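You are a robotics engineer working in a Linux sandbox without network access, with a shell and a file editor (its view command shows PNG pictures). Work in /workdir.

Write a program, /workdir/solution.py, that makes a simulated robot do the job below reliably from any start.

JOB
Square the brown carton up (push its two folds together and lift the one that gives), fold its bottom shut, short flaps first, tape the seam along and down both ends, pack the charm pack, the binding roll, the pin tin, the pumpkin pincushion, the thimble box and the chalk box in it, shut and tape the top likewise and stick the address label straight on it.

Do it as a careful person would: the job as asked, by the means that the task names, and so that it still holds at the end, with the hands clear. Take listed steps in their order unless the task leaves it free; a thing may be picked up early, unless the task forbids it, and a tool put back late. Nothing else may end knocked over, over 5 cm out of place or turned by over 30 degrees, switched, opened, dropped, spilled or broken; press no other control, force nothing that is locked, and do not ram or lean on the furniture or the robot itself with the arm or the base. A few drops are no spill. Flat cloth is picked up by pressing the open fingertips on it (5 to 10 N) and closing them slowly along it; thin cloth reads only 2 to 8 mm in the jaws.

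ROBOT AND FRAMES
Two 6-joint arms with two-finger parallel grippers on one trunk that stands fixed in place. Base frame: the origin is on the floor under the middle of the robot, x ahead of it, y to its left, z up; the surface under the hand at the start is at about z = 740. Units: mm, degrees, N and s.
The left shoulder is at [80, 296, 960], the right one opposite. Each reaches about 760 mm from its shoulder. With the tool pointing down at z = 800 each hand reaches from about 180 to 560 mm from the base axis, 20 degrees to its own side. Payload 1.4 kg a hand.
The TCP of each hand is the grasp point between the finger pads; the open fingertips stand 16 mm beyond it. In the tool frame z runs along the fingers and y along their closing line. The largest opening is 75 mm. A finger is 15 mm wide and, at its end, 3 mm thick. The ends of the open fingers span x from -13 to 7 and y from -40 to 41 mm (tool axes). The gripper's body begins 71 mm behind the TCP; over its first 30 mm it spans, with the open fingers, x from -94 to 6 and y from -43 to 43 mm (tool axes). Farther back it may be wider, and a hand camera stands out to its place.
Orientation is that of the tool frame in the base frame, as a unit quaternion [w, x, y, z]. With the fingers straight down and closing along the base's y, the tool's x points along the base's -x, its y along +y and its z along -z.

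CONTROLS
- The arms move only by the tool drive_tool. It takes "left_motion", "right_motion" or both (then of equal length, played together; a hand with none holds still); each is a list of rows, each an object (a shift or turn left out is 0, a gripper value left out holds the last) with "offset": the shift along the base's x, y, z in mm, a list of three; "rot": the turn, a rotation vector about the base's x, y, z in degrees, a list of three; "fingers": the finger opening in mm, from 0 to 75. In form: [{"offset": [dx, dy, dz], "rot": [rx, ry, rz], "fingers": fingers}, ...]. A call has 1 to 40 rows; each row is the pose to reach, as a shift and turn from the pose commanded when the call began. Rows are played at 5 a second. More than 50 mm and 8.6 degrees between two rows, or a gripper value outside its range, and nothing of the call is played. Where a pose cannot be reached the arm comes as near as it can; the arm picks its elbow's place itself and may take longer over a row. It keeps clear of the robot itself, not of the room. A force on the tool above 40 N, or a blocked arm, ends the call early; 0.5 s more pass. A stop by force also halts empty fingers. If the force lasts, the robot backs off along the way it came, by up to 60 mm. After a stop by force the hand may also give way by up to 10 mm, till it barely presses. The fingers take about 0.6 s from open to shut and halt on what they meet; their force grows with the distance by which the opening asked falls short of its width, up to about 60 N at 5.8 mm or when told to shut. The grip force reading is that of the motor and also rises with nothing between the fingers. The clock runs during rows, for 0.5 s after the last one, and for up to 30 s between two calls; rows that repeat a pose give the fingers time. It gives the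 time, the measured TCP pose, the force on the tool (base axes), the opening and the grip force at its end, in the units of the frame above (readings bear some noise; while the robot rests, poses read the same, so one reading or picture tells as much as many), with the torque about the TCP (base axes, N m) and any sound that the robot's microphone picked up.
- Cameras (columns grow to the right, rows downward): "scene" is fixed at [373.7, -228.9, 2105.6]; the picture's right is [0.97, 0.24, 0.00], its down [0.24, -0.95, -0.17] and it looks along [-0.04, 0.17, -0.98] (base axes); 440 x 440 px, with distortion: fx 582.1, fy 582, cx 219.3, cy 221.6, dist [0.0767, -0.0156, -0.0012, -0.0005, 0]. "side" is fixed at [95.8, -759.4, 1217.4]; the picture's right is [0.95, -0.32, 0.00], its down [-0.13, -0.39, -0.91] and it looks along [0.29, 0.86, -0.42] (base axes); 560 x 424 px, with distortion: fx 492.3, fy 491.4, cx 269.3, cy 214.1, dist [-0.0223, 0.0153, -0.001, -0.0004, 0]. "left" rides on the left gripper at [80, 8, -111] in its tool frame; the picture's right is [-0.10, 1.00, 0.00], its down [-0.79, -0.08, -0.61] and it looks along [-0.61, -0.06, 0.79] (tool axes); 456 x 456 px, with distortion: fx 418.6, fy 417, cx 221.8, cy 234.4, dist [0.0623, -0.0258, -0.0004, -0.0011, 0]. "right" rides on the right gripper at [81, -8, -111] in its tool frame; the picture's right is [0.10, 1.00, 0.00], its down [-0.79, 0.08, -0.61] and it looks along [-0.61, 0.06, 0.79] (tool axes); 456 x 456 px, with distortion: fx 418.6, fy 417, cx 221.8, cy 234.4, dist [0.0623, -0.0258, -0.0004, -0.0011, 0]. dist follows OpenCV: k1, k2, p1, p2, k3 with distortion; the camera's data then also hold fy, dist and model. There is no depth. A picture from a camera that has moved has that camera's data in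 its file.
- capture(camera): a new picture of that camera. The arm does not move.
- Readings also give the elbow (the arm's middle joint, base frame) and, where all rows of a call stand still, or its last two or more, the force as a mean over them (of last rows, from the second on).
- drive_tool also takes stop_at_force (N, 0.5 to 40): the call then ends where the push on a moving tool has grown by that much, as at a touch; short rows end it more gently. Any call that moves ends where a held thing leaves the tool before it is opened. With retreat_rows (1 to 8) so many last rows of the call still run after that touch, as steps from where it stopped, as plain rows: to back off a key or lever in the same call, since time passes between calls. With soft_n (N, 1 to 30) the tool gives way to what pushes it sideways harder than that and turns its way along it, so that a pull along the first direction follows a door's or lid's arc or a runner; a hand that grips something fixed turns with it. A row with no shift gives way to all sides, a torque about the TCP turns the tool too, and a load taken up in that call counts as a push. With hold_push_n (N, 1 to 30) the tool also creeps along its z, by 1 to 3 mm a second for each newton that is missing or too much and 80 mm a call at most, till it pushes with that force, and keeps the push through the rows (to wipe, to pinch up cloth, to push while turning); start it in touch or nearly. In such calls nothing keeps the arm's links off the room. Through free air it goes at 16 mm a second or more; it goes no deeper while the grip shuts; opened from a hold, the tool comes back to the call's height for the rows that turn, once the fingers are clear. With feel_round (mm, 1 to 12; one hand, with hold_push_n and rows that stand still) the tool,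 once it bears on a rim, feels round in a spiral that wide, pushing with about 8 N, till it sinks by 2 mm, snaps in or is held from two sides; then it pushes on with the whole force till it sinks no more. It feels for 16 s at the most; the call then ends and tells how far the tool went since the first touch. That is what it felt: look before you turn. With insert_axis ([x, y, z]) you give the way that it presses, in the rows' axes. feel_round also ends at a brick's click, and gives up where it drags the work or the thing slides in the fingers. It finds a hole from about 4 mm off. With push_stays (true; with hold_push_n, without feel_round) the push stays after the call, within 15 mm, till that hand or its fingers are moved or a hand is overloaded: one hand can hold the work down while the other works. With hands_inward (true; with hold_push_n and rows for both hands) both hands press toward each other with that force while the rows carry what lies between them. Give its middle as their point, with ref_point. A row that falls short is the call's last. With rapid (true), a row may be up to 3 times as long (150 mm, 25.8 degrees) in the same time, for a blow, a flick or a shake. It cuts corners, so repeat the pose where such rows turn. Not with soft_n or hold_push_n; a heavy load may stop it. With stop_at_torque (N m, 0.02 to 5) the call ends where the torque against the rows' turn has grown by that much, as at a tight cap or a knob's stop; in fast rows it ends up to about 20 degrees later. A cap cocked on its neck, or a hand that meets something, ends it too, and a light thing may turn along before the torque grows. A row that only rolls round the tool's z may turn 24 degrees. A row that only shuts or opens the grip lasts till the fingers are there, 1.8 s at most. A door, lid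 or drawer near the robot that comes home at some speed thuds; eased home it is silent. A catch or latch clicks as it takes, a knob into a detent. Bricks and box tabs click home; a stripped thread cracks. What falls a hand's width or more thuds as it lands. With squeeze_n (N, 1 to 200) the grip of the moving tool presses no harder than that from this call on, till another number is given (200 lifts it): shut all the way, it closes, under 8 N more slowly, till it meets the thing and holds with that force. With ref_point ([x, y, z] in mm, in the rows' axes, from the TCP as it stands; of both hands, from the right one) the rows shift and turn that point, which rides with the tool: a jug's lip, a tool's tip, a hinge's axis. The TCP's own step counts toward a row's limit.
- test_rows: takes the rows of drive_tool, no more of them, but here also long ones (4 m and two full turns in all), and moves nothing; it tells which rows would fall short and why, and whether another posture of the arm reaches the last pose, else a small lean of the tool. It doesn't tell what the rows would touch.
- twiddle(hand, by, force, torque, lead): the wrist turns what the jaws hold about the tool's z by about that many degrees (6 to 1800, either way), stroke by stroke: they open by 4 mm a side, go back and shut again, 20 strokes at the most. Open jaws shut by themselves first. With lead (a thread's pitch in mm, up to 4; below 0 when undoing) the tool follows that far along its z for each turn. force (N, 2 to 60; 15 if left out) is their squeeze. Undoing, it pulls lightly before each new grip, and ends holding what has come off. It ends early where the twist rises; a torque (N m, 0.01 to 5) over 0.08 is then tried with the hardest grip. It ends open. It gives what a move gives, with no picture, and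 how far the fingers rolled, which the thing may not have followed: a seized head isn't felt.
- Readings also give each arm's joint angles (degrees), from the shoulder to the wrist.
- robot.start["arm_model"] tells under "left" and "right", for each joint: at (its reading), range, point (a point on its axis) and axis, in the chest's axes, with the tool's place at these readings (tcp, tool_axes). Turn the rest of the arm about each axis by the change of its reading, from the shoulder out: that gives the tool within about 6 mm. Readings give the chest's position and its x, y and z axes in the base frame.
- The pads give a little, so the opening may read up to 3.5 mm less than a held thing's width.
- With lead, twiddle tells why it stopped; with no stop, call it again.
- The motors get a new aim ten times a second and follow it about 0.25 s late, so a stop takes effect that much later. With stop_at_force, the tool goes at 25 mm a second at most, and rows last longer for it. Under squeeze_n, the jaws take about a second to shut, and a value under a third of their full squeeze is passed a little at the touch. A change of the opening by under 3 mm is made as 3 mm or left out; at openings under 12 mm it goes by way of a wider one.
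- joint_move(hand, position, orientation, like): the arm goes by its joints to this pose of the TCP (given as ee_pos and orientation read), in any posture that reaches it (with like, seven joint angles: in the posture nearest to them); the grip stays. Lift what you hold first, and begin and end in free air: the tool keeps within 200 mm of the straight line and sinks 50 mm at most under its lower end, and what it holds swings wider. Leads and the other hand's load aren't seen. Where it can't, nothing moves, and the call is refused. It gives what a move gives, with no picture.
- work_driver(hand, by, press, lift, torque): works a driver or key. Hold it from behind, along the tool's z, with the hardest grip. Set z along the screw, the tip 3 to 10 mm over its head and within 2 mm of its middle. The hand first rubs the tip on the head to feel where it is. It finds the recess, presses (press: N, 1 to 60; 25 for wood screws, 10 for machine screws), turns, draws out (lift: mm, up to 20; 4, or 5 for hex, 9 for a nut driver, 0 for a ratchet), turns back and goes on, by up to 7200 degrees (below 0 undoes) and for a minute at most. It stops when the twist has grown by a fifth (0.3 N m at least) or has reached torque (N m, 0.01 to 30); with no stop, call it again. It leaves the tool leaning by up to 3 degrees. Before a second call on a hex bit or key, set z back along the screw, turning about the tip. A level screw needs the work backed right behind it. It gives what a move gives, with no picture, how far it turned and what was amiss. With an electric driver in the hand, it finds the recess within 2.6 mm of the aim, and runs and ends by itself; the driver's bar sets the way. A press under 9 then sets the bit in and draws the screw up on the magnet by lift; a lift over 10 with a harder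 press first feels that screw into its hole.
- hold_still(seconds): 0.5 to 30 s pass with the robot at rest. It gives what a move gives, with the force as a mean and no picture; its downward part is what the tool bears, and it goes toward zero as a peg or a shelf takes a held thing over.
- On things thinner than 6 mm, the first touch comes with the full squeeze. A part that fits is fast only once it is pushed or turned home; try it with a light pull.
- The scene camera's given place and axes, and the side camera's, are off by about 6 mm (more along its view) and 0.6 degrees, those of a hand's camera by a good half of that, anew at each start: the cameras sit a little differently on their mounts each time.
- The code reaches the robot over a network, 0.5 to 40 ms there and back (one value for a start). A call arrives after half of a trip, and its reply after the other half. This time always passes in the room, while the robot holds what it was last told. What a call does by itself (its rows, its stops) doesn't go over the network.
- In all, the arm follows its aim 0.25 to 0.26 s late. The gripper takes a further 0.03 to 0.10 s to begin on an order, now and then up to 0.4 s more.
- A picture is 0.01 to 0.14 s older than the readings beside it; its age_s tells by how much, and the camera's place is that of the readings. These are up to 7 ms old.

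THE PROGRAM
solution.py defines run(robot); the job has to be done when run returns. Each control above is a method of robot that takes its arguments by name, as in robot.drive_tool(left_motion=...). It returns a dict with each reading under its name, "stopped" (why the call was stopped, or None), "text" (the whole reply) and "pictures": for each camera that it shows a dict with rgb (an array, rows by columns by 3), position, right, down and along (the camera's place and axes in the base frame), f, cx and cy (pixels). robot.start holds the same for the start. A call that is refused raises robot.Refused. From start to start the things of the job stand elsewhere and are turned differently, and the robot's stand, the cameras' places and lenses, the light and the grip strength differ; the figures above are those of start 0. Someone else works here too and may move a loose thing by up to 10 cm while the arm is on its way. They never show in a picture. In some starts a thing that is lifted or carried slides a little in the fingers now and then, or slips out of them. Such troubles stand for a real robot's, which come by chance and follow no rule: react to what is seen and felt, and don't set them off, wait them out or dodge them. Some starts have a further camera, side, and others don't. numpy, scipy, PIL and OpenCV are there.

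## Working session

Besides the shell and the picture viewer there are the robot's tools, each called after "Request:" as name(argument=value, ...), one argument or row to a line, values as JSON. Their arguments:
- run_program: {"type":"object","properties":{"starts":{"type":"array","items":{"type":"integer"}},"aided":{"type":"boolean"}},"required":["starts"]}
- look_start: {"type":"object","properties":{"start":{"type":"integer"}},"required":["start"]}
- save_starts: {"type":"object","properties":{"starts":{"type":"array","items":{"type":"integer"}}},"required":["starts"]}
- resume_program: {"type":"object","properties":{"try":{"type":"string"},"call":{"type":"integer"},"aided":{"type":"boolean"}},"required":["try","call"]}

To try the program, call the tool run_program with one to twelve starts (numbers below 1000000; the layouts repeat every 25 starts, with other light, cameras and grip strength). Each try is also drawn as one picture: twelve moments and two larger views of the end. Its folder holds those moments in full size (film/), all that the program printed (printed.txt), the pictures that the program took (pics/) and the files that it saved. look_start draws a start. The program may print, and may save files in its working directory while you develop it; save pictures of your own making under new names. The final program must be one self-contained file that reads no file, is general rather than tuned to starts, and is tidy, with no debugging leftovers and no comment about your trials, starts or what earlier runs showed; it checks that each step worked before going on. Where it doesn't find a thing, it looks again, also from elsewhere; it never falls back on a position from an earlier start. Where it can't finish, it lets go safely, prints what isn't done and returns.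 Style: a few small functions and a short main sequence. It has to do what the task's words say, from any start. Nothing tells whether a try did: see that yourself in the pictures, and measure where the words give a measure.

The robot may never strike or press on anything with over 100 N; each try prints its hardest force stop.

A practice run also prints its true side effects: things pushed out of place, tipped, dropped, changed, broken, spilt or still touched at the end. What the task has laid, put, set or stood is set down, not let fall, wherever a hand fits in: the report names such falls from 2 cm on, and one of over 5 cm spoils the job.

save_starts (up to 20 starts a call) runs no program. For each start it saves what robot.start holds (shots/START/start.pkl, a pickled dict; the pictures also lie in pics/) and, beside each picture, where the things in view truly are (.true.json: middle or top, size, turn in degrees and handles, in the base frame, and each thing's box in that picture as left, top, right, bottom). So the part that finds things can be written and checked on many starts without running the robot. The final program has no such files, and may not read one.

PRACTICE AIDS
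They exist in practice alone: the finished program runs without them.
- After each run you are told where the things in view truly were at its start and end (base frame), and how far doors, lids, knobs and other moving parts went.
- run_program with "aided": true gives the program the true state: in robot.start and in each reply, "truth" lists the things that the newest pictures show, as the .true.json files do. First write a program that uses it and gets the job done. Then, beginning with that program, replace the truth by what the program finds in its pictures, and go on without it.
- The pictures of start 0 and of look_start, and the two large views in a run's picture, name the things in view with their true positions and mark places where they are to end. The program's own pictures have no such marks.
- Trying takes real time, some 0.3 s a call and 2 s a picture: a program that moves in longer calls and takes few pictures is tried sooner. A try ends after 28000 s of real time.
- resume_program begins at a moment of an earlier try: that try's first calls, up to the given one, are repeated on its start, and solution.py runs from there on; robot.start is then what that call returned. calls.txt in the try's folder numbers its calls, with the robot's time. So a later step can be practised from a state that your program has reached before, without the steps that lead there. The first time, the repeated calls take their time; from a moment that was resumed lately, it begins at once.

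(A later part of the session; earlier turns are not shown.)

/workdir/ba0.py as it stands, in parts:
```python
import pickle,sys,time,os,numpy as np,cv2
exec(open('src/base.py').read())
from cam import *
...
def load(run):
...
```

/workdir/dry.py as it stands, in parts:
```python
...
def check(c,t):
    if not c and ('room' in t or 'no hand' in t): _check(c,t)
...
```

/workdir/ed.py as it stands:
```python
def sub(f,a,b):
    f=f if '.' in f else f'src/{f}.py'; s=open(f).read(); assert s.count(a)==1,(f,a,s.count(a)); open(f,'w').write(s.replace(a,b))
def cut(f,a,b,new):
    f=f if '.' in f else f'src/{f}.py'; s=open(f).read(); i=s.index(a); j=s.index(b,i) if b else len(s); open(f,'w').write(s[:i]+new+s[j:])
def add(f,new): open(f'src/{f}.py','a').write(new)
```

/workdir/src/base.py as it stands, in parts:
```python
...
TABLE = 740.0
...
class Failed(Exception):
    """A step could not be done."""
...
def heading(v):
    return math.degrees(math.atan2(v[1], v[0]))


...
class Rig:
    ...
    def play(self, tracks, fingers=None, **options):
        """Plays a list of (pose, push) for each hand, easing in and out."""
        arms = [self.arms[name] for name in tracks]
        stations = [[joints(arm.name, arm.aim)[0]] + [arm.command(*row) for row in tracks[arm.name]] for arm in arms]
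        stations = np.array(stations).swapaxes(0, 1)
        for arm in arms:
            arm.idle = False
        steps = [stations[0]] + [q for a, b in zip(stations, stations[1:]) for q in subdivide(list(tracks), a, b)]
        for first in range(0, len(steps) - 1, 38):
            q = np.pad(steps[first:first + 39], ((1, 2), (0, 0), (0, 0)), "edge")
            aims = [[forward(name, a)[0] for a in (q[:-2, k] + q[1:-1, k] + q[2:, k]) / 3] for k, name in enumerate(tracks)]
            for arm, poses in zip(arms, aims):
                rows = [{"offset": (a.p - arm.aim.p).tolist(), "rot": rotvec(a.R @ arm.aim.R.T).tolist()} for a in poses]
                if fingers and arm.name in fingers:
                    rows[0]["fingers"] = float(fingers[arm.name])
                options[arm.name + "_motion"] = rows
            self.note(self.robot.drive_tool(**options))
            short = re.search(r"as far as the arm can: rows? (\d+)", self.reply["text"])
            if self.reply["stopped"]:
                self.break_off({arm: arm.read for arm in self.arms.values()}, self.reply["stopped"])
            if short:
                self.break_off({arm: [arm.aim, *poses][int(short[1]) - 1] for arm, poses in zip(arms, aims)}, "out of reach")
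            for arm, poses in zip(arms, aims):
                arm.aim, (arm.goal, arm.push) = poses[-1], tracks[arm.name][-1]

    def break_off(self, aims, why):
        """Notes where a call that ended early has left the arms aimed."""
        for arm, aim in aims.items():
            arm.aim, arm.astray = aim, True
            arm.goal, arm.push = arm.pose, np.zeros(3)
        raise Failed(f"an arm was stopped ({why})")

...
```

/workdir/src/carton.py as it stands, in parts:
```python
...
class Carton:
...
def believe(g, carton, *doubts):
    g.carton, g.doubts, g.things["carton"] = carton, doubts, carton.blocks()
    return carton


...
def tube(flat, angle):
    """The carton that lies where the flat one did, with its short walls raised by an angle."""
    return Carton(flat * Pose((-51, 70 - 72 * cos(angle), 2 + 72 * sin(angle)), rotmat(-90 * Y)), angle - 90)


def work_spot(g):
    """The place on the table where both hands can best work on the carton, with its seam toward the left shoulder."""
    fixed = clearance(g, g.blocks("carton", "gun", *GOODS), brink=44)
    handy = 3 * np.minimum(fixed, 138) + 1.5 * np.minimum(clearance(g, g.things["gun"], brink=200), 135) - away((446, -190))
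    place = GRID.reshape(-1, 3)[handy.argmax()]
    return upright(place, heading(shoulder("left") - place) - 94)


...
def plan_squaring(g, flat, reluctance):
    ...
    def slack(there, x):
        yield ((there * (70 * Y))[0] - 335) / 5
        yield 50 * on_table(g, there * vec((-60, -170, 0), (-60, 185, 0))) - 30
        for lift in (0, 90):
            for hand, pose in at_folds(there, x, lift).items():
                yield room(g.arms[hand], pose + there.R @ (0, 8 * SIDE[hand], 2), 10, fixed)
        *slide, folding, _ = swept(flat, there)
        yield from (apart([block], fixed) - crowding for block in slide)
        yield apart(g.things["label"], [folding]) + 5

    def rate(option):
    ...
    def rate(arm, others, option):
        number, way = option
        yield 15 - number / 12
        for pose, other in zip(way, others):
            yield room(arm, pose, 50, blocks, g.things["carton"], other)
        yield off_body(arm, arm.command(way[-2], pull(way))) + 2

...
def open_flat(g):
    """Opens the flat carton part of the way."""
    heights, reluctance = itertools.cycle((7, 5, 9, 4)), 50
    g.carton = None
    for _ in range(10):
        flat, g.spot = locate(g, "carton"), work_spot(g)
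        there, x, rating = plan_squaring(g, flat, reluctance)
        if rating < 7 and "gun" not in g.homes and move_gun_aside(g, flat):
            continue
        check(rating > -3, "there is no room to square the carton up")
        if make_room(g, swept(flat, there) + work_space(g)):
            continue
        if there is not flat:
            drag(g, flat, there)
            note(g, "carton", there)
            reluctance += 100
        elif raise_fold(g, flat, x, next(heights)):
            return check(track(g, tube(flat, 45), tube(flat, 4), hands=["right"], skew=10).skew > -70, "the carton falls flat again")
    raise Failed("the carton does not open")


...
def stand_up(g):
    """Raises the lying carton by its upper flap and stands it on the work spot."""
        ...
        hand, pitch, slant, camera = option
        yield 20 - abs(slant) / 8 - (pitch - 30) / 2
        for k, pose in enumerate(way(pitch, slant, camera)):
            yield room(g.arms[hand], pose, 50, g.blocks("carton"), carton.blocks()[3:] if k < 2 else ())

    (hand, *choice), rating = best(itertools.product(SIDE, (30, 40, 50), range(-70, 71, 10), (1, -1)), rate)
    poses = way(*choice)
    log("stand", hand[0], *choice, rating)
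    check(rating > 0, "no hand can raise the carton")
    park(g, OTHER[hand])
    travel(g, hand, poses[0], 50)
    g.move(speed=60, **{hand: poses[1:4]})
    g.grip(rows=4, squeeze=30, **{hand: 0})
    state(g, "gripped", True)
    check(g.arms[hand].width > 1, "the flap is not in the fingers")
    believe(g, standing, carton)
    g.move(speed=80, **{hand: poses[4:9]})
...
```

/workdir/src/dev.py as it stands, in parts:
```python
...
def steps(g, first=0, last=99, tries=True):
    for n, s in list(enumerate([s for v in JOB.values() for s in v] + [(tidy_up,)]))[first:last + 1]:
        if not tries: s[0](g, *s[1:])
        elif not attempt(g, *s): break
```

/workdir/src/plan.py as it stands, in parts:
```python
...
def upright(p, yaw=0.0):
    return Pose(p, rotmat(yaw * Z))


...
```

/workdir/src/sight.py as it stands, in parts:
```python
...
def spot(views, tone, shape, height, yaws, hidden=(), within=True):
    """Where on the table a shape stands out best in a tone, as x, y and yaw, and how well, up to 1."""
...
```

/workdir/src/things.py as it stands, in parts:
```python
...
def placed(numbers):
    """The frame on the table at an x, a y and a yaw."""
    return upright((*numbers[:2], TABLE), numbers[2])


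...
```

```bash
cd /workdir; python3 - <<'E'
from ed import *
sub('src/carton.py','if rating < 7 and','if rating < 6 and')
sub('src/base.py','''for arm, poses in zip(arms, aims)}, "out of reach")
''','''for arm, poses in zip(arms, aims)}, "out of reach")
''')
sub('src/base.py','raise Failed(f"an arm was stopped ({why})")','raise Failed(f"a move ended early: {why}")')
E
python3 - <<'E'
import glob,json,cv2,numpy as np,os,re
os.chdir('/workdir'); rows=[]
P=np.array([440,-230,800.])
for r in sorted(glob.glob('runs/108_*/')):
    J=sorted(glob.glob(r+'pics/*_side.json'),key=lambda f:int(os.path.basename(f).split('_')[0]))
    if len(J)<5: continue
    log=open(r+'log.txt').read()
    t=[]
    ns=[int(m) for m in re.findall(r'#(\d+) taped',log)]
    print(r,len(J),ns,[os.path.basename(j) for j in J[-2:]])
    for j in J[-1:]:
        c=json.load(open(j)); im=cv2.imread(j[:-4]+'png'); p=P-c['position']; z=p@c['along']
        u,v=int(c['cx']+c['f']*(p@c['right'])/z),int(c['cy']+c['f']*(p@c['down'])/z); h=int(140*c['f']/z)
        a=cv2.resize(cv2.copyMakeBorder(im,h,h,h,h,0)[v:v+2*h,u:u+2*h],(420,420),interpolation=cv2.INTER_CUBIC)
        cv2.putText(a,r[-4:-1],(5,22),0,.8,(255,255,255),2); rows.append(np.uint8(255*(a/255)**.7))
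while len(rows)%3: rows.append(rows[0]*0)
cv2.imwrite('v/a.png',np.vstack([np.hstack(rows[i:i+3]) for i in range(0,len(rows),3)]))
E
```

```text
runs/108_start201/ 43 [390, 839] ['882_side.json', '926_side.json']
runs/108_start204/ 43 [353, 817] ['857_side.json', '901_side.json']
runs/108_start206/ 43 [414, 878] ['922_side.json', '968_side.json']
runs/108_start208/ 43 [377, 842] ['886_side.json', '932_side.json']
runs/108_start209/ 25 [369] ['438_side.json', '452_side.json']
runs/108_start210/ 43 [367, 810] ['852_side.json', '896_side.json']
runs/108_start211/ 43 [409, 875] ['919_side.json', '963_side.json']
runs/108_start212/ 43 [349, 765] ['805_side.json', '851_side.json']
runs/108_start213/ 43 [376, 834] ['877_side.json', '921_side.json']
runs/108_start214/ 43 [388, 808] ['852_side.json', '897_side.json']
runs/108_start215/ 43 [357, 762] ['806_side.json', '861_side.json']
runs/108_start216/ 43 [480, 951] ['994_side.json', '1040_side.json']
```

View /workdir/v/a.png

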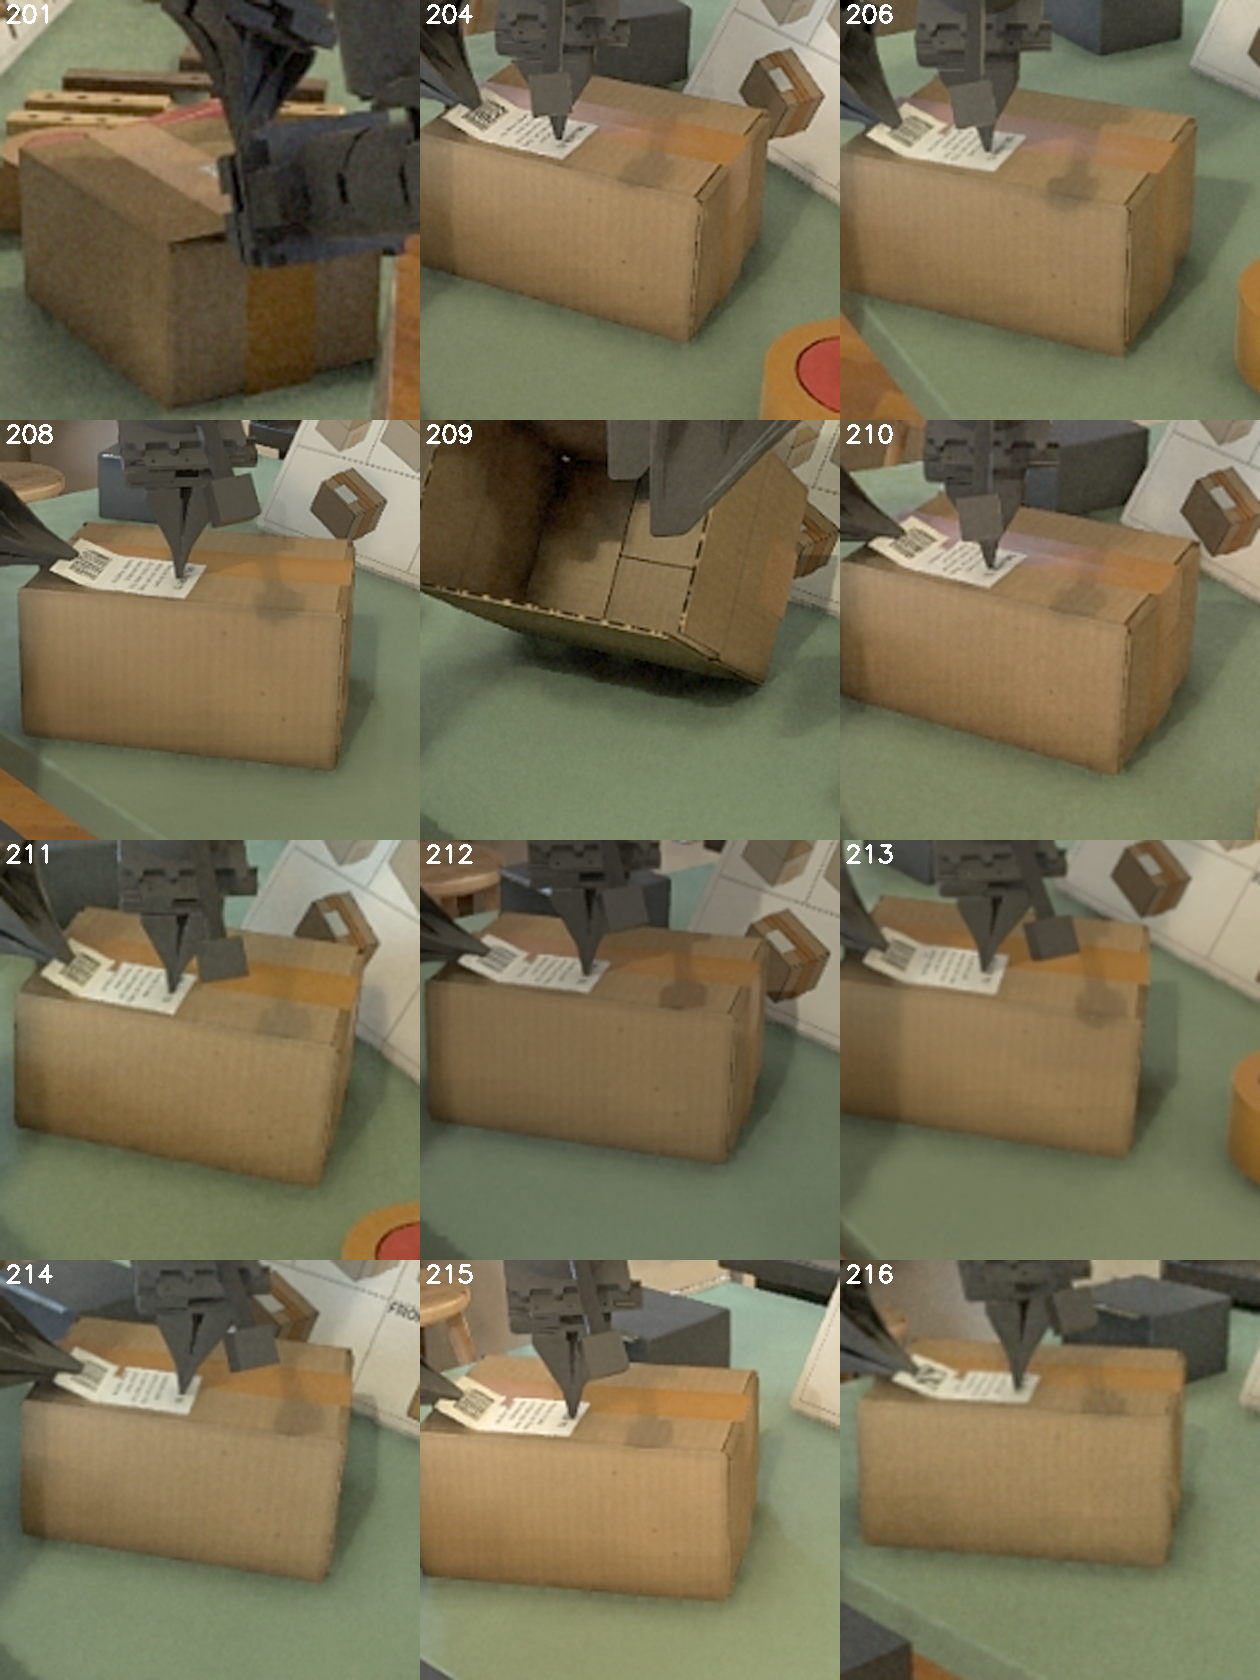

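```bash
cd /workdir; ./mk; time python3 -u dry.py 'steps(g,1,4,tries=False)' $(seq 0 74) 2>&1 | tail -20
```

```text
Still running in the background as job /tmp/bash_jobs.1000/e1188adfb249 (pid 11456).
```

```bash
cat /tmp/bash_jobs.1000/e1188adfb249/stdout
```

```text
56 FAILED no hand can raise the carton in steps>stand_up stand r 50 10 -1 -3
64 FAILED same 
low: 23: shift chalk l [340 252] 1 | 28: TIGHT raise_fold:20 rJ -6 | 35: TIGHT raise_fold:20 rJ -13 | 54: draw out chalk right [126 -129 0 ] 44 40 -21 | 63: TIGHT put:5 lJ 1 | 
max s/calls/pics/cpu [329 144  39 304]
```

```bash
cd /workdir; time python3 -u dry.py 'steps(g,1,4,tries=False)' 56 64 28 35 v 2>&1 | cut -c1-700
```

```text
56 squaring [0 0] 0 -30 9; shift bindi l [268 84] 12; shift thimb l [268 156] 12; shift pumpk r [556 -12] 12; squaring [0 0] 0 -30 10; still [0 0 0] 100; stand r 50 10 -1 -3 no hand can raise the carton in steps>stand_up
64 squaring [25 132] 2 0 3; shift gun r [450 -599] 12; squaring [25 -48] 6 -30 4; shift chalk l [340 132] 12; squaring [25 -48] 6 -30 4; drag 10; still [0 0 0] 100; squaring [0 0] 0 -30 10; still [0 0 0] 100; stand r 50 0 1 -3 no hand can raise the carton in steps>stand_up
28 squaring [-75 -5] 0 0 9; shift pin t l [556 108] 12; squaring [0 0] 0 -30 9; shift bindi l [340 36] 11; shift pumpk l [628 108] 6; squaring [0 0] 0 -30 11; still [0 0 0] 100; TIGHT raise_fold:20 rJ -6; rest [-60 0] 32 12; shift gun r [486 -554] 12; stand r 30 -10 -1 17 
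35 squaring [-68 -10] 5 0 9; shift bindi l [556 132] 12; draw out pin t right [-4 -84 0 ] 44 0 6; shift pin t r [340 60] 3; squaring [-53 20] 5 0 9; shift pumpk l [340 132] 12; squaring [-53 20] 5 0 9; drag 9; still [0 0 0] 100; squaring [0 0] 0 0 12; still [0 0 0] 100; TIGHT raise_fold:20 rJ -13; rest [-140 20] 32 10; shift gun r [431 -534] 10; stand r 30 -10 -1 17 
low: 
max s/calls/pics/cpu [288 131  34  94]
real	2m12.865s
user	3m34.583s
sys	0m0.081s
```

View /workdir/v/a.png

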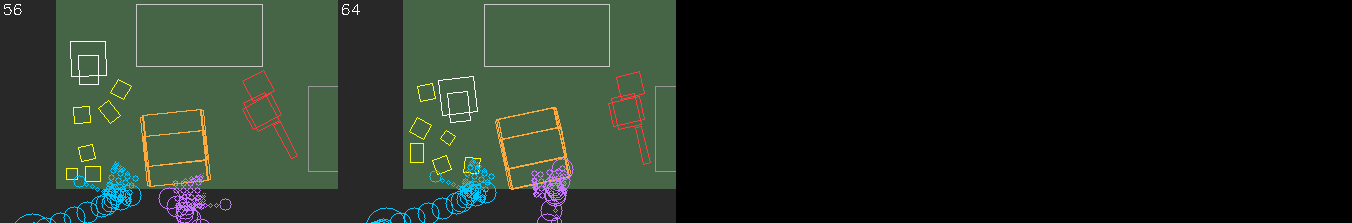

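```bash
cd /workdir; cat dry_extra.py; cat > /tmp/c.py <<'E'
_best=best
def best2(options,rate):
    o,r=_best(options,rate)
    if rate.__qualname__.startswith('stand_up') if hasattr(rate,'__qualname__') else 0: log(o,np.round(list(rate(o))),g.spot.p,g.carton.rim.p)
    return o,r
E
cat > /tmp/c2.py <<'E'
steps(g,1,3,tries=False); OUT.clear()
_best=best
def best2(options,rate,g=g,_best=_best):
    o,r=_best(options,rate)
    if getattr(rate,'__qualname__','').startswith('stand_up'): log(o,np.round(list(rate(o))),np.round(g.spot.p),np.round(g.carton.rim.p),heading(g.spot.R[:,0]))
    return o,r
globals()['best']=best2
try: steps(g,4,4,tries=False)
finally: globals()['best']=_best
E
python3 -u dry.py "$(cat /tmp/c2.py)" 56 64 v 2>&1 | cut -c1-700; python3 - <<'E'
import pickle,numpy as np
L=pickle.load(open('/workdir/v/layouts.pkl','rb'))
print([ (int(L[s]['edge'][0]),int(L[s]['edge'][1]),int(L[s]['carton'][0]-L[s]['edge'][0])) for s in range(25)])
E
```

```text
_track=track
def track(g,*guesses,**k): return _track(g,guesses[0],**k)

_play=Rig.play
def play(g,tracks,*a,**k):
    import inspect
    who='>'.join([f.function+(':%d'%(f.lineno-f.frame.f_code.co_firstlineno) if f.function not in('travel','layout','survey') else '') for f in inspect.stack(0) if f.function not in('play','move','grip','lead','steps','roll','bear_down')][:1])
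    if who not in('travel','layout','survey'):
        n=len(next(iter(tracks.values()))); worst={}
        for i in sorted({*range(0,n,3),n-1}):
            P={h:(tracks[h][i] if h in tracks else (m.goal,m.push)) for h,m in g.arms.items()}
            C={h:forward(h,g.arms[h].command(*P[h]))[0] for h in SIDE}
            B={h:[x[:len(x)-len(g.arms[h].held)] for x in arm_balls(g.arms[h],C[h],g.arms[h].width)] for h in SIDE}
            for key,v in [('arms',between(*B.values()))]+[(h[0]+'J',g.arms[h].margin(P[h][0])) for h in tracks]+[(h[0]+'body',(distances(B[h][0][:56],BODY)-B[h][1][:56]).min()) for h in tracks]:
                worst[key]=min(worst.get(key,99),v)
        for key,v in worst.items():
            if v<2: log('TIGHT',who,key,float(v))
    return _play(g,tracks,*a,**k)
Rig.play=play
def standing(g,s,foot=0,flaps=(0,0,0,0),jog=0):
    g.homes=dict(g.frames); g.spot=work_spot(g); r=np.random.default_rng(s)
    for n in in_way(g,work_space(g)): del g.things[n]
    c=Carton(g.spot,foot=foot,flaps=flaps); believe(g,c.but(rim=g.spot*upright((*r.uniform(-jog,jog,2),c.height),r.uniform(-jog,jog)/4)))
56 ('right', 50, 10, -1) [9 -3 13 41 40 37 29 18 9 9 12 12] [444 -192 740] [305 -202 814] 34; stand r 50 10 -1 -3 no hand can raise the carton in steps>stand_up
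64 ('right', 50, 0, 1) [10 -3 12 40 39 38 31 25 16 23 18 12] [444 -204 740] [306 -275 814] 33; stand r 50 0 1 -3 no hand can raise the carton in steps>stand_up
low: 
max s/calls/pics/cpu [209  90  27  37]
[(154, 354, 194), (314, 338, 214), (316, 188, 155), (320, 208, 178), (218, 248, 180), (214, 160, 179), (314, 294, 146), (176, 344, 161), (322, 292, 179), (228, 200, 141), (214, 252, 227), (166, 252, 160), (218, 190, 180), (264, 338, 130), (224, 254, 126), (274, 152, 163), (318, 152, 141), (212, 152, 205), (224, 208, 97), (170, 356, 182), (226, 270, 172), (208, 190, 223), (378, 180, 112), (216, 290, 217), (280, 332, 118)]
```

```bash
cd /workdir; cat > /tmp/c3.py <<'E'
g.spot=work_spot(g); g.things={}; g.spot=upright((444,-192,TABLE),34)
yaw={0:0,1:8}[s]
for x in (335,350,365,380,400):
    row=[]
    for y in (-330,-280,-230,-180,-130,-80,-30):
        flat=placed((x,y,yaw)); believe(g,tube(flat,90)); OUT.clear()
        _t=travel
        def stop(*a,**k): raise Failed('x')
        globals()['park']=stop
        try: stand_up(g)
        except Failed: pass
        row.append('%3d%s'%(OUT[0][0],OUT[0][1][6]))
    print(yaw,x,int((flat*(70*Y))[0]),*row,flush=True)
E
python3 -u dry.py "$(cat /tmp/c3.py)" 0 1 2>&1 | sort | cut -c1-200
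```

```text
0 335 335 -13l  -8l  -8l  -8l  -9l -10l -10r
0 350 350  -3r  -3r  -3r  -3r  -2r  -2r  -1r
0 365 365   1r   1r   2r   2r   2r   2r   2r
0 380 380   8r   8r   8r   8r   8r   9r   8r
0 400 400  10r  10r  10r  10r  10r   9r   9r
8 335 325 -18r -12r -12r -12r -11r -11r -10r
8 350 340 -10r  -8r  -7r  -7r  -7r  -6r  -7r
8 365 355  -3r  -3r  -2r  -2r  -2r  -2r  -1r
8 380 370   4r   5r   5r   4r   4r   5r   5r
8 400 390  10r  10r  10r  10r  10r  10r   8r
low: 
max s/calls/pics/cpu [3 1 0 7]
```

```bash
cd /workdir; for f in runs/10[3-8]*/log.txt runs/09[89]*/log.txt; do echo -n "$(echo $f | sed 's/runs.//;s/_start/_/;s/.log.txt//') "; grep -m1 "^stand" $f | awk '{printf "%s%s | ", $2, $NF}'; done; echo; python3 -u dry.py 'steps(g,1,4,tries=False)' 0 18 v | cut -c1-600; python3 - <<'E'
import pickle,numpy as np
L=pickle.load(open('/workdir/v/layouts.pkl','rb'))
print([ (s,*np.int32(L[s]['carton']).tolist()) for s in range(25)])
E
```

```text
103_168 r10.0 | 103_180 r13.2 | 103_181 r18.8 | 103_182 r8.1 | 103_183 r15.5 | 103_184 r8.3 | 103_185 r11.8 | 103_186 r13.8 | 103_187 r12.5 | 103_188 r13.3 | 103_189 103_190 r12.5 | 104_182 r9.1 | 104_189 r3.9 | 104_190 r10.0 | 104_191 r18.3 | 104_192 r10.5 | 104_193 r10.0 | 104_194 r8.7 | 104_195 r13.8 | 104_196 r15.5 | 104_197 r16.2 | 104_198 r10.0 | 104_199 r14.5 | 105_189 r10.0 | 105_195 r13.8 | 105_196 r13.5 | 105_197 r16.7 | 105_200 r10.0 | 105_201 r14.3 | 105_202 r15.5 | 105_203 r14.3 | 105_204 r15.0 | 105_205 r11.1 | 105_207 r10.0 | 105_222 r18.2 | 106_195 107_202 108_201 r15.0 | 108_204 r15.0 | 108_206 r18.8 | 108_208 r15.5 | 108_209 r8.3 | 108_210 r13.8 | 108_211 r13.8 | 108_212 r13.7 | 108_213 r15.0 | 108_214 r10.0 | 108_215 r15.3 | 108_216 r18.3 | 098_149 r14.9 | 098_154 r14.8 | 098_157 r10.0 | 098_158 r15.5 | 098_159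 r7.5 | 098_161 r13.8 | 098_162 r10.0 | 098_163 r12.2 | 098_164 r3.9 | 098_165 r15.5 | 098_166 r18.2 | 098_167 r13.8 | 099_168 099_169 r8.5 | 099_170 r13.8 | 099_171 r18.4 | 099_172 r15.7 | 099_173 r12.5 | 099_174 r18.8 | 099_175 r10.0 | 099_176 r14.5 | 099_177 r16.3 | 099_178 r18.8 | 099_179 r14.7 | 
0 squaring [0 0] 0 -30 6; still [0 0 0] 100; rest [-100 40] 112 10; shift gun r [282 -323] 11; stand r 50 0 -1 5 
18 squaring [64 -4] 8 0 9; shift charm l [412 84] 12; shift chalk r [460 156] 9; squaring [64 -4] 4 -30 10; drag 14; still [0 0 0] 100; squaring [0 0] 0 -30 11; still [0 0 0] 100; rest [0 20] 32 13; shift gun r [438 -516] 12; stand r 40 0 -1 15 
low: 
max s/calls/pics/cpu [256 111  29  14]
[(0, 348, -95, 0), (1, 528, -54, 68), (2, 471, -263, -21), (3, 498, -245, 0), (4, 398, -195, 0), (5, 393, -307, 13), (6, 460, -181, 5), (7, 337, -76, 9), (8, 501, -179, 10), (9, 369, -275, -8), (10, 441, -226, 8), (11, 326, -219, 8), (12, 398, -245, 0), (13, 394, -93, 18), (14, 350, -207, 17), (15, 437, -344, 0), (16, 459, -224, 0), (17, 417, -286, 26), (18, 321, -266, 3), (19, 352, -120, -3), (20, 398, -145, 0), (21, 431, -272, -17), (22, 490, -264, 0), (23, 433, -181, 3), (24, 398, -100, 20)]
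```

```bash
cd /workdir; python3 -u dry.py "$(cat /tmp/c2.py)" 0 4 v 2>&1 | cut -c1-400; python3 -u dry.py "print(s,g.frames['carton'].p,g.frames['carton'].R[:,0]); steps(g,1,1,tries=False); print(g.carton.rim.p); steps(g,2,2,tries=False); print(g.carton.rim.p)" 0 56 | cut -c1-200
```

```text
0 ('right', 50, 0, -1) [10 5 25 31 22 18 24 25 19 20 21 16] [432 -152 740] [297 -28 814] 35; stand r 50 0 -1 5 
4 ('right', 40, 0, -1) [15 21 31 46 40 37 35 27 15 15 17 17] [444 -192 740] [347 -128 814] 34; stand r 40 0 -1 15 
low: 
max s/calls/pics/cpu [180  79  21  18]
56 [ 363.1 -263.8  740. ] [1.  0.1 0. ]
0 [348. -95. 740.] [1. 0. 0.]
[297.  -75.9 792.9]
[297.  -27.5 814. ]
[ 310.4 -250.2  792.9]
[ 305.4 -202.   814. ]
low: 
max s/calls/pics/cpu [174  80  20  39]
```

```bash
cd /workdir; for r in 099_start175 105_start200 098_start164 104_start189 105_start189 108_start214 098_start157 105_start207 103_start182 108_start209; do echo "$r: $(grep -E '^(squaring|drag|stand|shift gun|TROUBLE)|track' runs/$r/log.txt | sed '/^stand/q' | sed 's/#[0-9]* //;s/ err.*//' | tr '\n' ';' | cut -c1-420)"; done
```

```text
099_start175: squaring [0. 0.] 0.0 -30 4.9;track [346. -74. 786.] yaw 0;track [345. -7. 814.] yaw 1;shift gun r [322. -421.] 12.0;shift gun r [322. -421.] 12.0;stand r 50 0 -1 10.0;
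105_start200: squaring [0. 0.] 0.0 -30 5.7;squaring [0. 0.] 0.0 -30 6.6;track [351. -91. 787.] yaw 1;track [349. -26. 814.] yaw 2;shift gun r [325. -424.] 12.0;shift gun r [325. -424.] 12.0;stand r 50 0 -1 10.0;
098_start164: squaring [20. -21.] 10.1 -30 3.4;squaring [20. -21.] 10.1 -30 3.4;drag 1 14.9;drag 0 15.0;squaring [2. 7.] 2.2 -30 3.4;drag 1 14.9;drag 0 15.0;squaring [0. 0.] 0.0 -30 11.1;track [364. -205. 784.] yaw 9;track [355. -140. 814.] yaw 11;shift gun r [431. -472.] 12.0;shift gun r [431. -472.] 12.0;stand r 50 10 -1 3.9;
104_start189: squaring [22. 131.] 1.5 0 3.1;TROUBLE an arm was stopped ;squaring [22. 142.] 5.7 0 4.0;squaring [22. 145.] 5.9 0 4.1;drag 15.0;squaring [-4. 9.] 1.6 0 4.1;drag 15.0;squaring [0. 0.] 0.0 0 8.4;track [367. -57. 785.] yaw 12;track [354. 10. 814.] yaw 12;shift gun r [428. -478.] 12.0;shift gun r [428. -478.] 12.0;stand r 50 10 -1 3.9;
105_start189: squaring [20. -28.] 9.9 -30 3.2;shift gun r [451. -545.] 10.2;shift gun r [451. -545.] 10.2;squaring [35. -78.] 18.0 0 9.3;drag 12.4;squaring [0. 0.] 0.0 -30 11.4;track [382. -270. 785.] yaw 4;track [378. -205. 814.] yaw 4;shift gun r [411. -505.] 12.0;shift gun r [411. -505.] 12.0;TROUBLE an arm was stopped ;track [379. -204. 814.] yaw 4;shift gun r [413. -506.] 12.0;shift gun r [413. -506.] 12.0;stand r 50 0 -1 10.
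108_start214: squaring [25. 122.] 2.3 0 2.2;shift gun r [453. -564.] 12.0;shift gun r [453. -564.] 12.0;squaring [40. -88.] 17.8 0 9.7;drag 10.8;squaring [0. 0.] 0.0 -30 11.4;track [382. -286. 785.] yaw 5;track [377. -218. 814.] yaw 6;shift gun r [413. -524.] 12.0;shift gun r [413. -524.] 4.3;shift gun r [413. -524.] 4.6;shift gun r [413. -524.] 5.4;stand r 50 0 -1 10.0;
098_start157: squaring [22. -13.] 12.9 -30 2.4;squaring [23. -14.] 12.9 -30 2.4;drag 2 14.8;drag 2 14.8;squaring [-5. 8.] 7.1 -30 2.4;drag 0 15.0;drag 2 14.8;squaring [-1. -1.] 1.1 -30 2.4;drag 0 15.0;drag 2 14.8;squaring [-1. -0.] 0.8 -30 2.4;drag 0 15.0;drag 2 14.8;squaring [0. 0.] 0.0 -30 6.1;track [363. -72. 785.] yaw -3;track [373. -3. 814.] yaw 5;shift gun r [329. -403.] 12.0;shift gun r [329. -403.] 12.0;stand r 50 0 -1 10.
105_start207: squaring [22. -16.] 13.0 -30 3.2;shift gun r [382. -447.] 12.0;shift gun r [382. -447.] 12.0;squaring [37. -66.] 17.0 -30 8.9;drag 14.8;squaring [-5. -3.] 6.8 -30 8.1;drag 14.8;squaring [0. 0.] 0.0 -30 11.4;track [373. -125. 785.] yaw -5;track [379. -60. 814.] yaw -4;shift gun r [302. -427.] 12.0;shift gun r [302. -427.] 12.0;stand r 50 0 -1 10.0;
103_start182: squaring [20. -22.] 12.9 -30 3.4;drag 75 -7.0;TROUBLE the left hand has no room to slide the carton ;squaring [20. -22.] 12.9 -30 3.4;drag 2 14.8;drag 2 14.8;squaring [-3. -1.] 8.9 -30 4.7;drag 0 15.0;drag 2 14.8;squaring [1. 3.] 1.4 -30 3.4;drag 0 15.0;drag 2 14.8;squaring [0. 0.] 0.0 -30 9.5;track [362. -82. 785.] yaw -4;track [367. -16. 814.] yaw -3;shift gun r [331. -403.] 12.0;shift gun r [331. -403.] 12.0;stand
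108_start209: squaring [0. 0.] 0.0 0 11.0;squaring [0. 0.] 0.0 0 12.0;track [356. -267. 782.] yaw -8;track [368. -203. 814.] yaw -7;shift gun r [451. -557.] 12.0;shift gun r [451. -557.] 12.0;stand r 50 10 -1 8.3;
```

```bash
cd /workdir; python3 - <<'E'
from ed import *
sub('src/carton.py','yield ((there * (70 * Y))[0] - 335) / 5','yield ((there * (70 * Y))[0] - 340) / 5')
sub('src/carton.py','check(rating > 0, "no hand can raise the carton")','check(rating > -4, "no hand can raise the carton")')
E
./mk; time python3 -u dry.py 'steps(g,1,4,tries=False)' 0 7 9 11 14 18 19 56 64 v | sed 's/still .0 0 0. 100; //g' | cut -c1-330
```

```text
0 squaring [0 0] 0 -30 4; shift gun r [382 -433] 12; squaring [22 -45] 8 -30 8; drag 15; squaring [0 0] 0 -30 11; rest [-140 100] 104 7; shift gun r [242 -333] 8; stand r 40 0 -1 15 
7 squaring [17 -23] 13 -30 4; shift gun r [391 -435] 12; squaring [47 -63] 17 -30 9; drag 15; squaring [0 0] 0 -30 11; rest [-160 -20] 32 10; shift gun r [231 -455] 10; stand r 40 0 -1 15 
9 squaring [0 0] 0 0 11; shift thimb l [364 132] 12; squaring [0 0] 0 0 12; rest [0 20] 32 13; shift gun r [420 -525] 12; stand r 40 -20 -1 12 
11 squaring [43 -0] 17 -30 8; shift pumpk l [316 204] 12; shift thimb r [244 204] 10; squaring [58 -0] 17 -30 8; drag 14; squaring [0 0] 0 -30 10; rest [0 20] 32 13; shift gun r [390 -470] 12; stand r 40 0 -1 15 
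14 squaring [19 -13] 10 -30 3; shift gun r [456 -525] 12; squaring [19 -63] 18 0 6; drag 14; squaring [0 0] 0 0 12; rest [0 60] 40 12; shift gun r [456 -465] 12; stand r 50 0 -1 10 
18 squaring [64 -4] 8 0 9; shift charm l [412 84] 12; shift chalk r [460 156] 9; squaring [79 -4] 4 -30 10; drag 13; squaring [0 0] 0 -30 11; rest [0 20] 32 13; shift gun r [438 -516] 12; stand r 40 0 -1 15 
19 squaring [2 40] 0 -30 1; shift gun r [370 -421] 12; squaring [0 0] 0 -30 9; shift charm l [556 132] 12; shift pin t l [460 228] 12; squaring [0 0] 0 -30 9; rest [-160 -40] 48 9; shift gun r [210 -461] 9; shift gun r [210 -461] 10; stand r 50 0 -1 10 
56 squaring [22 24] 10 0 8; shift bindi l [268 156] 12; shift thimb l [412 180] 12; shift pumpk r [268 -564] 10; squaring [22 44] 14 0 10; drag 14; squaring [0 0] 0 0 12; stand r 50 0 -1 10 
64 squaring [25 132] 2 0 2; shift gun r [450 -599] 12; squaring [25 -38] 6 -30 3; shift chalk l [340 132] 12; squaring [25 -38] 6 -30 3; drag 10; squaring [0 0] 0 -30 8; stand r 50 0 1 -3 
low: 
max s/calls/pics/cpu [259 111  30  72]
real	2m11.913s
user	4m0.641s
sys	0m0.213s
```

```bash
cd /workdir; ./mk final && python3 scan.py; cp solution.py final_b.py; wc -l solution.py; awk 'length>140' solution.py | wc -l; grep -nE "DEV|log\(|state\(" solution.py | head
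```

```text
unused def run
undefined set()
2181 lines; longest 140 ; >140: 0
[(39, 'stand_up'), (36, 'lay_down'), (29, 'plan_squaring'), (29, 'lay_flat'), (28, 'draw_out'), (28, 'calibrate'), (26, 'fold_short_flap'), (25, 'raise_fold'), (24, 'turn_gun'), (24, 'play')]
2181 solution.py
0
621:        light = np.log(cv2.GaussianBlur(self.rgb.astype(np.float32), (0, 0), 0.6) + 2)
```

Request:
run_program(
  starts=[230,231,232,233,234,235,236,237,238,239,244,250],
)

```text
start 230: the program ran to its end; ended at 1882 s after 863 calls; force stops 0; side effects: none; picture: runs/111_start230/film.png
truly, at the start (base frame, mm): brown carton middle [379.0, -240.0, 742.0], turned -77.0 degrees; charm pack middle [324.0, -37.0, 752.0], turned -86.0 degrees; brown carton inside top [335.0, -250.0, 813.0], turned -77.0 degrees; binding roll middle [285.0, 65.0, 759.0], turned -121.0 degrees; pin tin middle [513.0, 6.0, 750.0], turned -171.0 degrees; pumpkin pincushion middle [375.0, 96.0, 756.0], turned 55.0 degrees; thimble box middle [551.0, -145.0, 756.0], turned 68.0 degrees; chalk box middle [418.0, 3.0, 750.0], turned 126.0 degrees; address label middle [631.0, 7.0, 815.0], turned -78.0 degrees; brown carton front bottom flap middle [294.0, -259.0, 742.0], turned to 0.0 degrees (shut 90.0, open 0.0); brown carton left bottom flap middle [291.0, -229.0, 748.0], turned to 0.0 degrees (shut 90.0, open 0.0); brown carton back bottom flap middle [326.0, -396.0, 751.0], turned to 0.0 degrees (shut 90.0, open 0.0); brown carton left wall middle [372.0, -210.0, 748.0], turned to 2.0 degrees (shut 90.0, open 0.0); brown carton back wall middle [410.0, -376.0, 751.0], turned to 178.0 degrees (shut 90.0, open 0.0); brown carton right bottom flap middle [337.0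, -424.0, 744.0], turned to -0.0 degrees (shut 90.0, open 0.0); brown carton right wall middle [417.0, -406.0, 744.0], turned to 2.0 degrees (shut 90.0, open 0.0)
truly, at the end (base frame, mm): brown carton middle [491.0, -145.0, 792.0], turned -51.0 degrees; charm pack middle [391.0, -137.0, 759.0], turned -141.0 degrees; brown carton inside top [435.0, -190.0, 748.0], turned -51.0 degrees; binding roll middle [406.0, -219.0, 762.0], turned -40.0 degrees; pin tin middle [406.0, -215.0, 792.0], turned 127.0 degrees; pumpkin pincushion middle [396.0, -133.0, 788.0], turned -158.0 degrees; thimble box middle [491.0, -239.0, 763.0], turned 129.0 degrees; chalk box middle [488.0, -233.0, 789.0], turned 129.0 degrees; address label middle [385.0, -183.0, 845.0], turned -143.0 degrees; red tape gun middle [414.0, -574.0, 769.0], turned 4.0 degrees; brown carton back wall middle [380.0, -236.0, 792.0], turned to 90.1 degrees (shut 90.0, open 0.0); brown carton back top flap middle [407.0, -213.0, 843.0], turned to 90.3 degrees (shut 90.0, open 0.0); brown carton right top flap middle [477.0, -241.0, 839.0], turned to 89.9 degrees (shut 90.0, open 0.0); brown carton right wall middle [500.0, -269.0, 792.0], turned to 89.9 degrees (shut 90.0, open 0.0); brown carton back bottom flap middle [407.0, -213.0, 742.0], turned to 90.0 degrees (shut 90.0, open 0.0); swift arm middle [418.0, -743.0, 748.0], turned 0.0 degrees
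truly, parts that move: brown carton front bottom flap turns from 90 (shut) to 0 (open) degrees: 0 at the start, -1.5 to 90.3 on the way, 90 at the end; brown carton left bottom flap turns from 90 (shut) to 0 (open) degrees: 0 at the start, -0.4 to 136.6 on the way, 89.7 at the end; brown carton back bottom flap turns from 90 (shut) to 0 (open) degrees: 0 at the start, -0.5 to 90.3 on the way, 90 at the end; brown carton left wall turns from 90 (shut) to 0 (open) degrees: 2 at the start, 2 to 101.1 on the way, 89.9 at the end; brown carton back wall turns from 90 (shut) to 0 (open) degrees: 178 at the start, 45 to 178 on the way, 90.1 at the end; brown carton right bottom flap turns from 90 (shut) to 0 (open) degrees: -0 at the start, -0.1 to 127 on the way, 89.7 at the end; brown carton right wall turns from 90 (shut) to 0 (open) degrees: 2 at the start, 2 to 135 on the way, 89.9 at the end; brown carton left top flap turns from 90 (shut) to 0 (open) degrees: 0 at the start, -0.6 to 124.3 on the way, 89.9 at the end
The job is done.

start 231: the program ran to its end; ended at 1959 s after 896 calls; force stops 0; side effects: none; picture: runs/111_start231/film.png
truly, at the start (base frame, mm): brown carton middle [452.0, -112.0, 742.0], turned -84.0 degrees; charm pack middle [372.0, 71.0, 752.0], turned 87.0 degrees; brown carton inside top [408.0, -116.0, 813.0], turned -84.0 degrees; binding roll middle [577.0, 110.0, 759.0], turned -38.0 degrees; pin tin middle [438.0, 187.0, 750.0], turned -7.0 degrees; pumpkin pincushion middle [687.0, -70.0, 756.0], turned -36.0 degrees; thimble box middle [458.0, 62.0, 756.0], turned -11.0 degrees; chalk box middle [566.0, 203.0, 750.0], turned -44.0 degrees; address label middle [720.0, 181.0, 815.0], turned -89.0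 degrees; brown carton left bottom flap middle [367.0, -91.0, 748.0], turned to 0.0 degrees (shut 90.0, open 0.0); brown carton front bottom flap middle [367.0, -121.0, 742.0], turned to 0.0 degrees (shut 90.0, open 0.0); brown carton left wall middle [449.0, -82.0, 748.0], turned to 2.0 degrees (shut 90.0, open 0.0); brown carton back bottom flap middle [382.0, -260.0, 751.0], turned to 0.0 degrees (shut 90.0, open 0.0); brown carton right bottom flap middle [389.0, -290.0, 744.0], turned to -0.0 degrees (shut 90.0, open 0.0); brown carton back wall middle [468.0, -251.0, 751.0], turned to 178.0 degrees (shut 90.0, open 0.0); brown carton left top flap middle [531.0, -72.0, 748.0], turned to 0.0 degrees (shut 90.0, open 0.0)
truly, at the end (base frame, mm): brown carton middle [492.0, -136.0, 792.0], turned -53.0 degrees; charm pack middle [397.0, -129.0, 759.0], turned 36.0 degrees; brown carton inside top [435.0, -180.0, 748.0], turned -53.0 degrees; binding roll middle [410.0, -201.0, 762.0], turned -162.0 degrees; pin tin middle [408.0, -201.0, 792.0], turned 11.0 degrees; pumpkin pincushion middle [402.0, -128.0, 788.0], turned -168.0 degrees; thimble box middle [487.0, -223.0, 763.0], turned -53.0 degrees; chalk box middle [482.0, -218.0, 789.0], turned -53.0 degrees; address label middle [380.0, -170.0, 845.0], turned -144.0 degrees; brown carton back wall middle [378.0, -224.0, 792.0], turned to 90.3 degrees (shut 90.0, open 0.0); brown carton back top flap middle [407.0, -203.0, 843.0], turned to 90.3 degrees (shut 90.0, open 0.0); brown carton right top flap middle [475.0, -233.0, 839.0], turned to 89.9 degrees (shut 90.0, open 0.0); brown carton right wall middle [497.0, -261.0, 792.0], turned to 89.7 degrees (shut 90.0, open 0.0); swift arm middle [518.0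, -593.0, 748.0], turned 0.0 degrees; brown carton back bottom flap middle [407.0, -203.0, 742.0], turned to 90.0 degrees (shut 90.0, open 0.0); brown carton left top flap middle [395.0, -128.0, 839.0], turned to 89.9 degrees (shut 90.0, open 0.0)
truly, parts that move: brown carton left bottom flap turns from 90 (shut) to 0 (open) degrees: 0 at the start, -0.4 to 132.6 on the way, 89.7 at the end; brown carton front bottom flap turns from 90 (shut) to 0 (open) degrees: 0 at the start, -0.4 to 90.3 on the way, 90 at the end; brown carton left wall turns from 90 (shut) to 0 (open) degrees: 2 at the start, 2 to 103.9 on the way, 89.7 at the end; brown carton back bottom flap turns from 90 (shut) to 0 (open) degrees: 0 at the start, -1.3 to 90.3 on the way, 90 at the end; brown carton right bottom flap turns from 90 (shut) to 0 (open) degrees: -0 at the start, -0 to 129.7 on the way, 89.7 at the end; brown carton back wall turns from 90 (shut) to 0 (open) degrees: 178 at the start, 45 to 178 on the way, 90.3 at the end; brown carton left top flap turns from 90 (shut) to 0 (open) degrees: 0 at the start, -0.8 to 121.5 on the way, 89.9 at the end; brown carton right wall turns from 90 (shut) to 0 (open) degrees: 2 at the start, 2 to 135 on the way, 89.7 at the end
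The job is done.

start 232: the program ran to its end; ended at 2294 s after 1017 calls; force stops 0; side effects: none; picture: runs/111_start232/film.png
truly, at the start (base frame, mm): brown carton middle [327.0, -8.0, 742.0], turned -81.0 degrees; charm pack middle [208.0, 138.0, 752.0], turned 78.0 degrees; brown carton inside top [283.0, -15.0, 813.0], turned -81.0 degrees; binding roll middle [206.0, 237.0, 759.0], turned -145.0 degrees; pin tin middle [335.0, 238.0, 750.0], turned -161.0 degrees; pumpkin pincushion middle [417.0, 162.0, 756.0], turned 161.0 degrees; thimble box middle [280.0, 159.0, 756.0], turned 103.0 degrees; chalk box middle [426.0, 305.0, 750.0], turned -17.0 degrees; address label middle [564.0, 233.0, 815.0], turned -117.0 degrees; brown carton left bottom flap middle [240.0, 9.0, 748.0], turned to 0.0 degrees (shut 90.0, open 0.0); brown carton left wall middle [322.0, 22.0, 748.0], turned to 2.0 degrees (shut 90.0, open 0.0); brown carton front bottom flap middle [241.0, -22.0, 742.0], turned to 0.0 degrees (shut 90.0, open 0.0); brown carton left top flap middle [403.0, 35.0, 748.0], turned to 0.0 degrees (shut 90.0, open 0.0); brown carton back bottom flap middle [264.0, -160.0, 751.0], turned to 0.0 degrees (shut 90.0, open 0.0); brown carton front top flap middle [412.0, 6.0, 742.0], turned to 0.0 degrees (shut 90.0, open 0.0); brown carton back wall middle [349.0, -146.0, 751.0], turned to 178.0 degrees (shut 90.0, open 0.0)
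truly, at the end (base frame, mm): brown carton middle [495.0, -147.0, 792.0], turned -55.0 degrees; charm pack middle [399.0, -142.0, 759.0], turned -54.0 degrees; brown carton inside top [436.0, -188.0, 748.0], turned -55.0 degrees; binding roll middle [407.0, -217.0, 762.0], turned -19.0 degrees; pin tin middle [412.0, -213.0, 792.0], turned 156.0 degrees; pumpkin pincushion middle [395.0, -126.0, 788.0], turned -95.0 degrees; thimble box middle [490.0, -242.0, 763.0], turned 126.0 degrees; chalk box middle [443.0, -178.0, 768.0], turned 126.0 degrees; address label middle [384.0, -179.0, 845.0], turned -145.0 degrees; swift arm middle [368.0, -543.0, 748.0], turned 0.0 degrees; red tape gun middle [353.0, -383.0, 769.0], turned 15.0 degrees; swift arm middle [368.0, -605.0, 748.0], turned 0.0 degrees; upper swift foot middle [368.0, -670.0, 750.0], turned 0.0 degrees; brown carton back wall middle [378.0, -231.0, 792.0], turned to 90.8 degrees (shut 90.0, open 0.0); brown carton back top flap middle [407.0, -211.0, 843.0], turned to 90.3 degrees (shut 90.0, open 0.0); brown carton right top flap middle [474.0, -243.0, 839.0], turned to 89.9 degrees (shut 90.0, open 0.0)
truly, parts that move: brown carton left bottom flap turns from 90 (shut) to 0 (open) degrees: 0 at the start, -0.2 to 140.1 on the way, 89.7 at the end; brown carton left wall turns from 90 (shut) to 0 (open) degrees: 2 at the start, 2 to 103.8 on the way, 89.2 at the end; brown carton front bottom flap turns from 90 (shut) to 0 (open) degrees: 0 at the start, -2.2 to 90.4 on the way, 90 at the end; brown carton left top flap turns from 90 (shut) to 0 (open) degrees: 0 at the start, 0 to 126.1 on the way, 89.9 at the end; brown carton back bottom flap turns from 90 (shut) to 0 (open) degrees: 0 at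 the start, -0.6 to 90.3 on the way, 90 at the end; brown carton front top flap turns from 90 (shut) to 0 (open) degrees: 0 at the start, -0.6 to 90.3 on the way, 90.2 at the end; brown carton back wall turns from 90 (shut) to 0 (open) degrees: 178 at the start, 45 to 178 on the way, 90.8 at the end; brown carton right bottom flap turns from 90 (shut) to 0 (open) degrees: -0 at the start, -0.1 to 133.6 on the way, 89.7 at the end
The job is done.

start 233: the program ran to its end; ended at 2352 s after 1126 calls; force stops 0; side effects: none; picture: runs/111_start233/film.png
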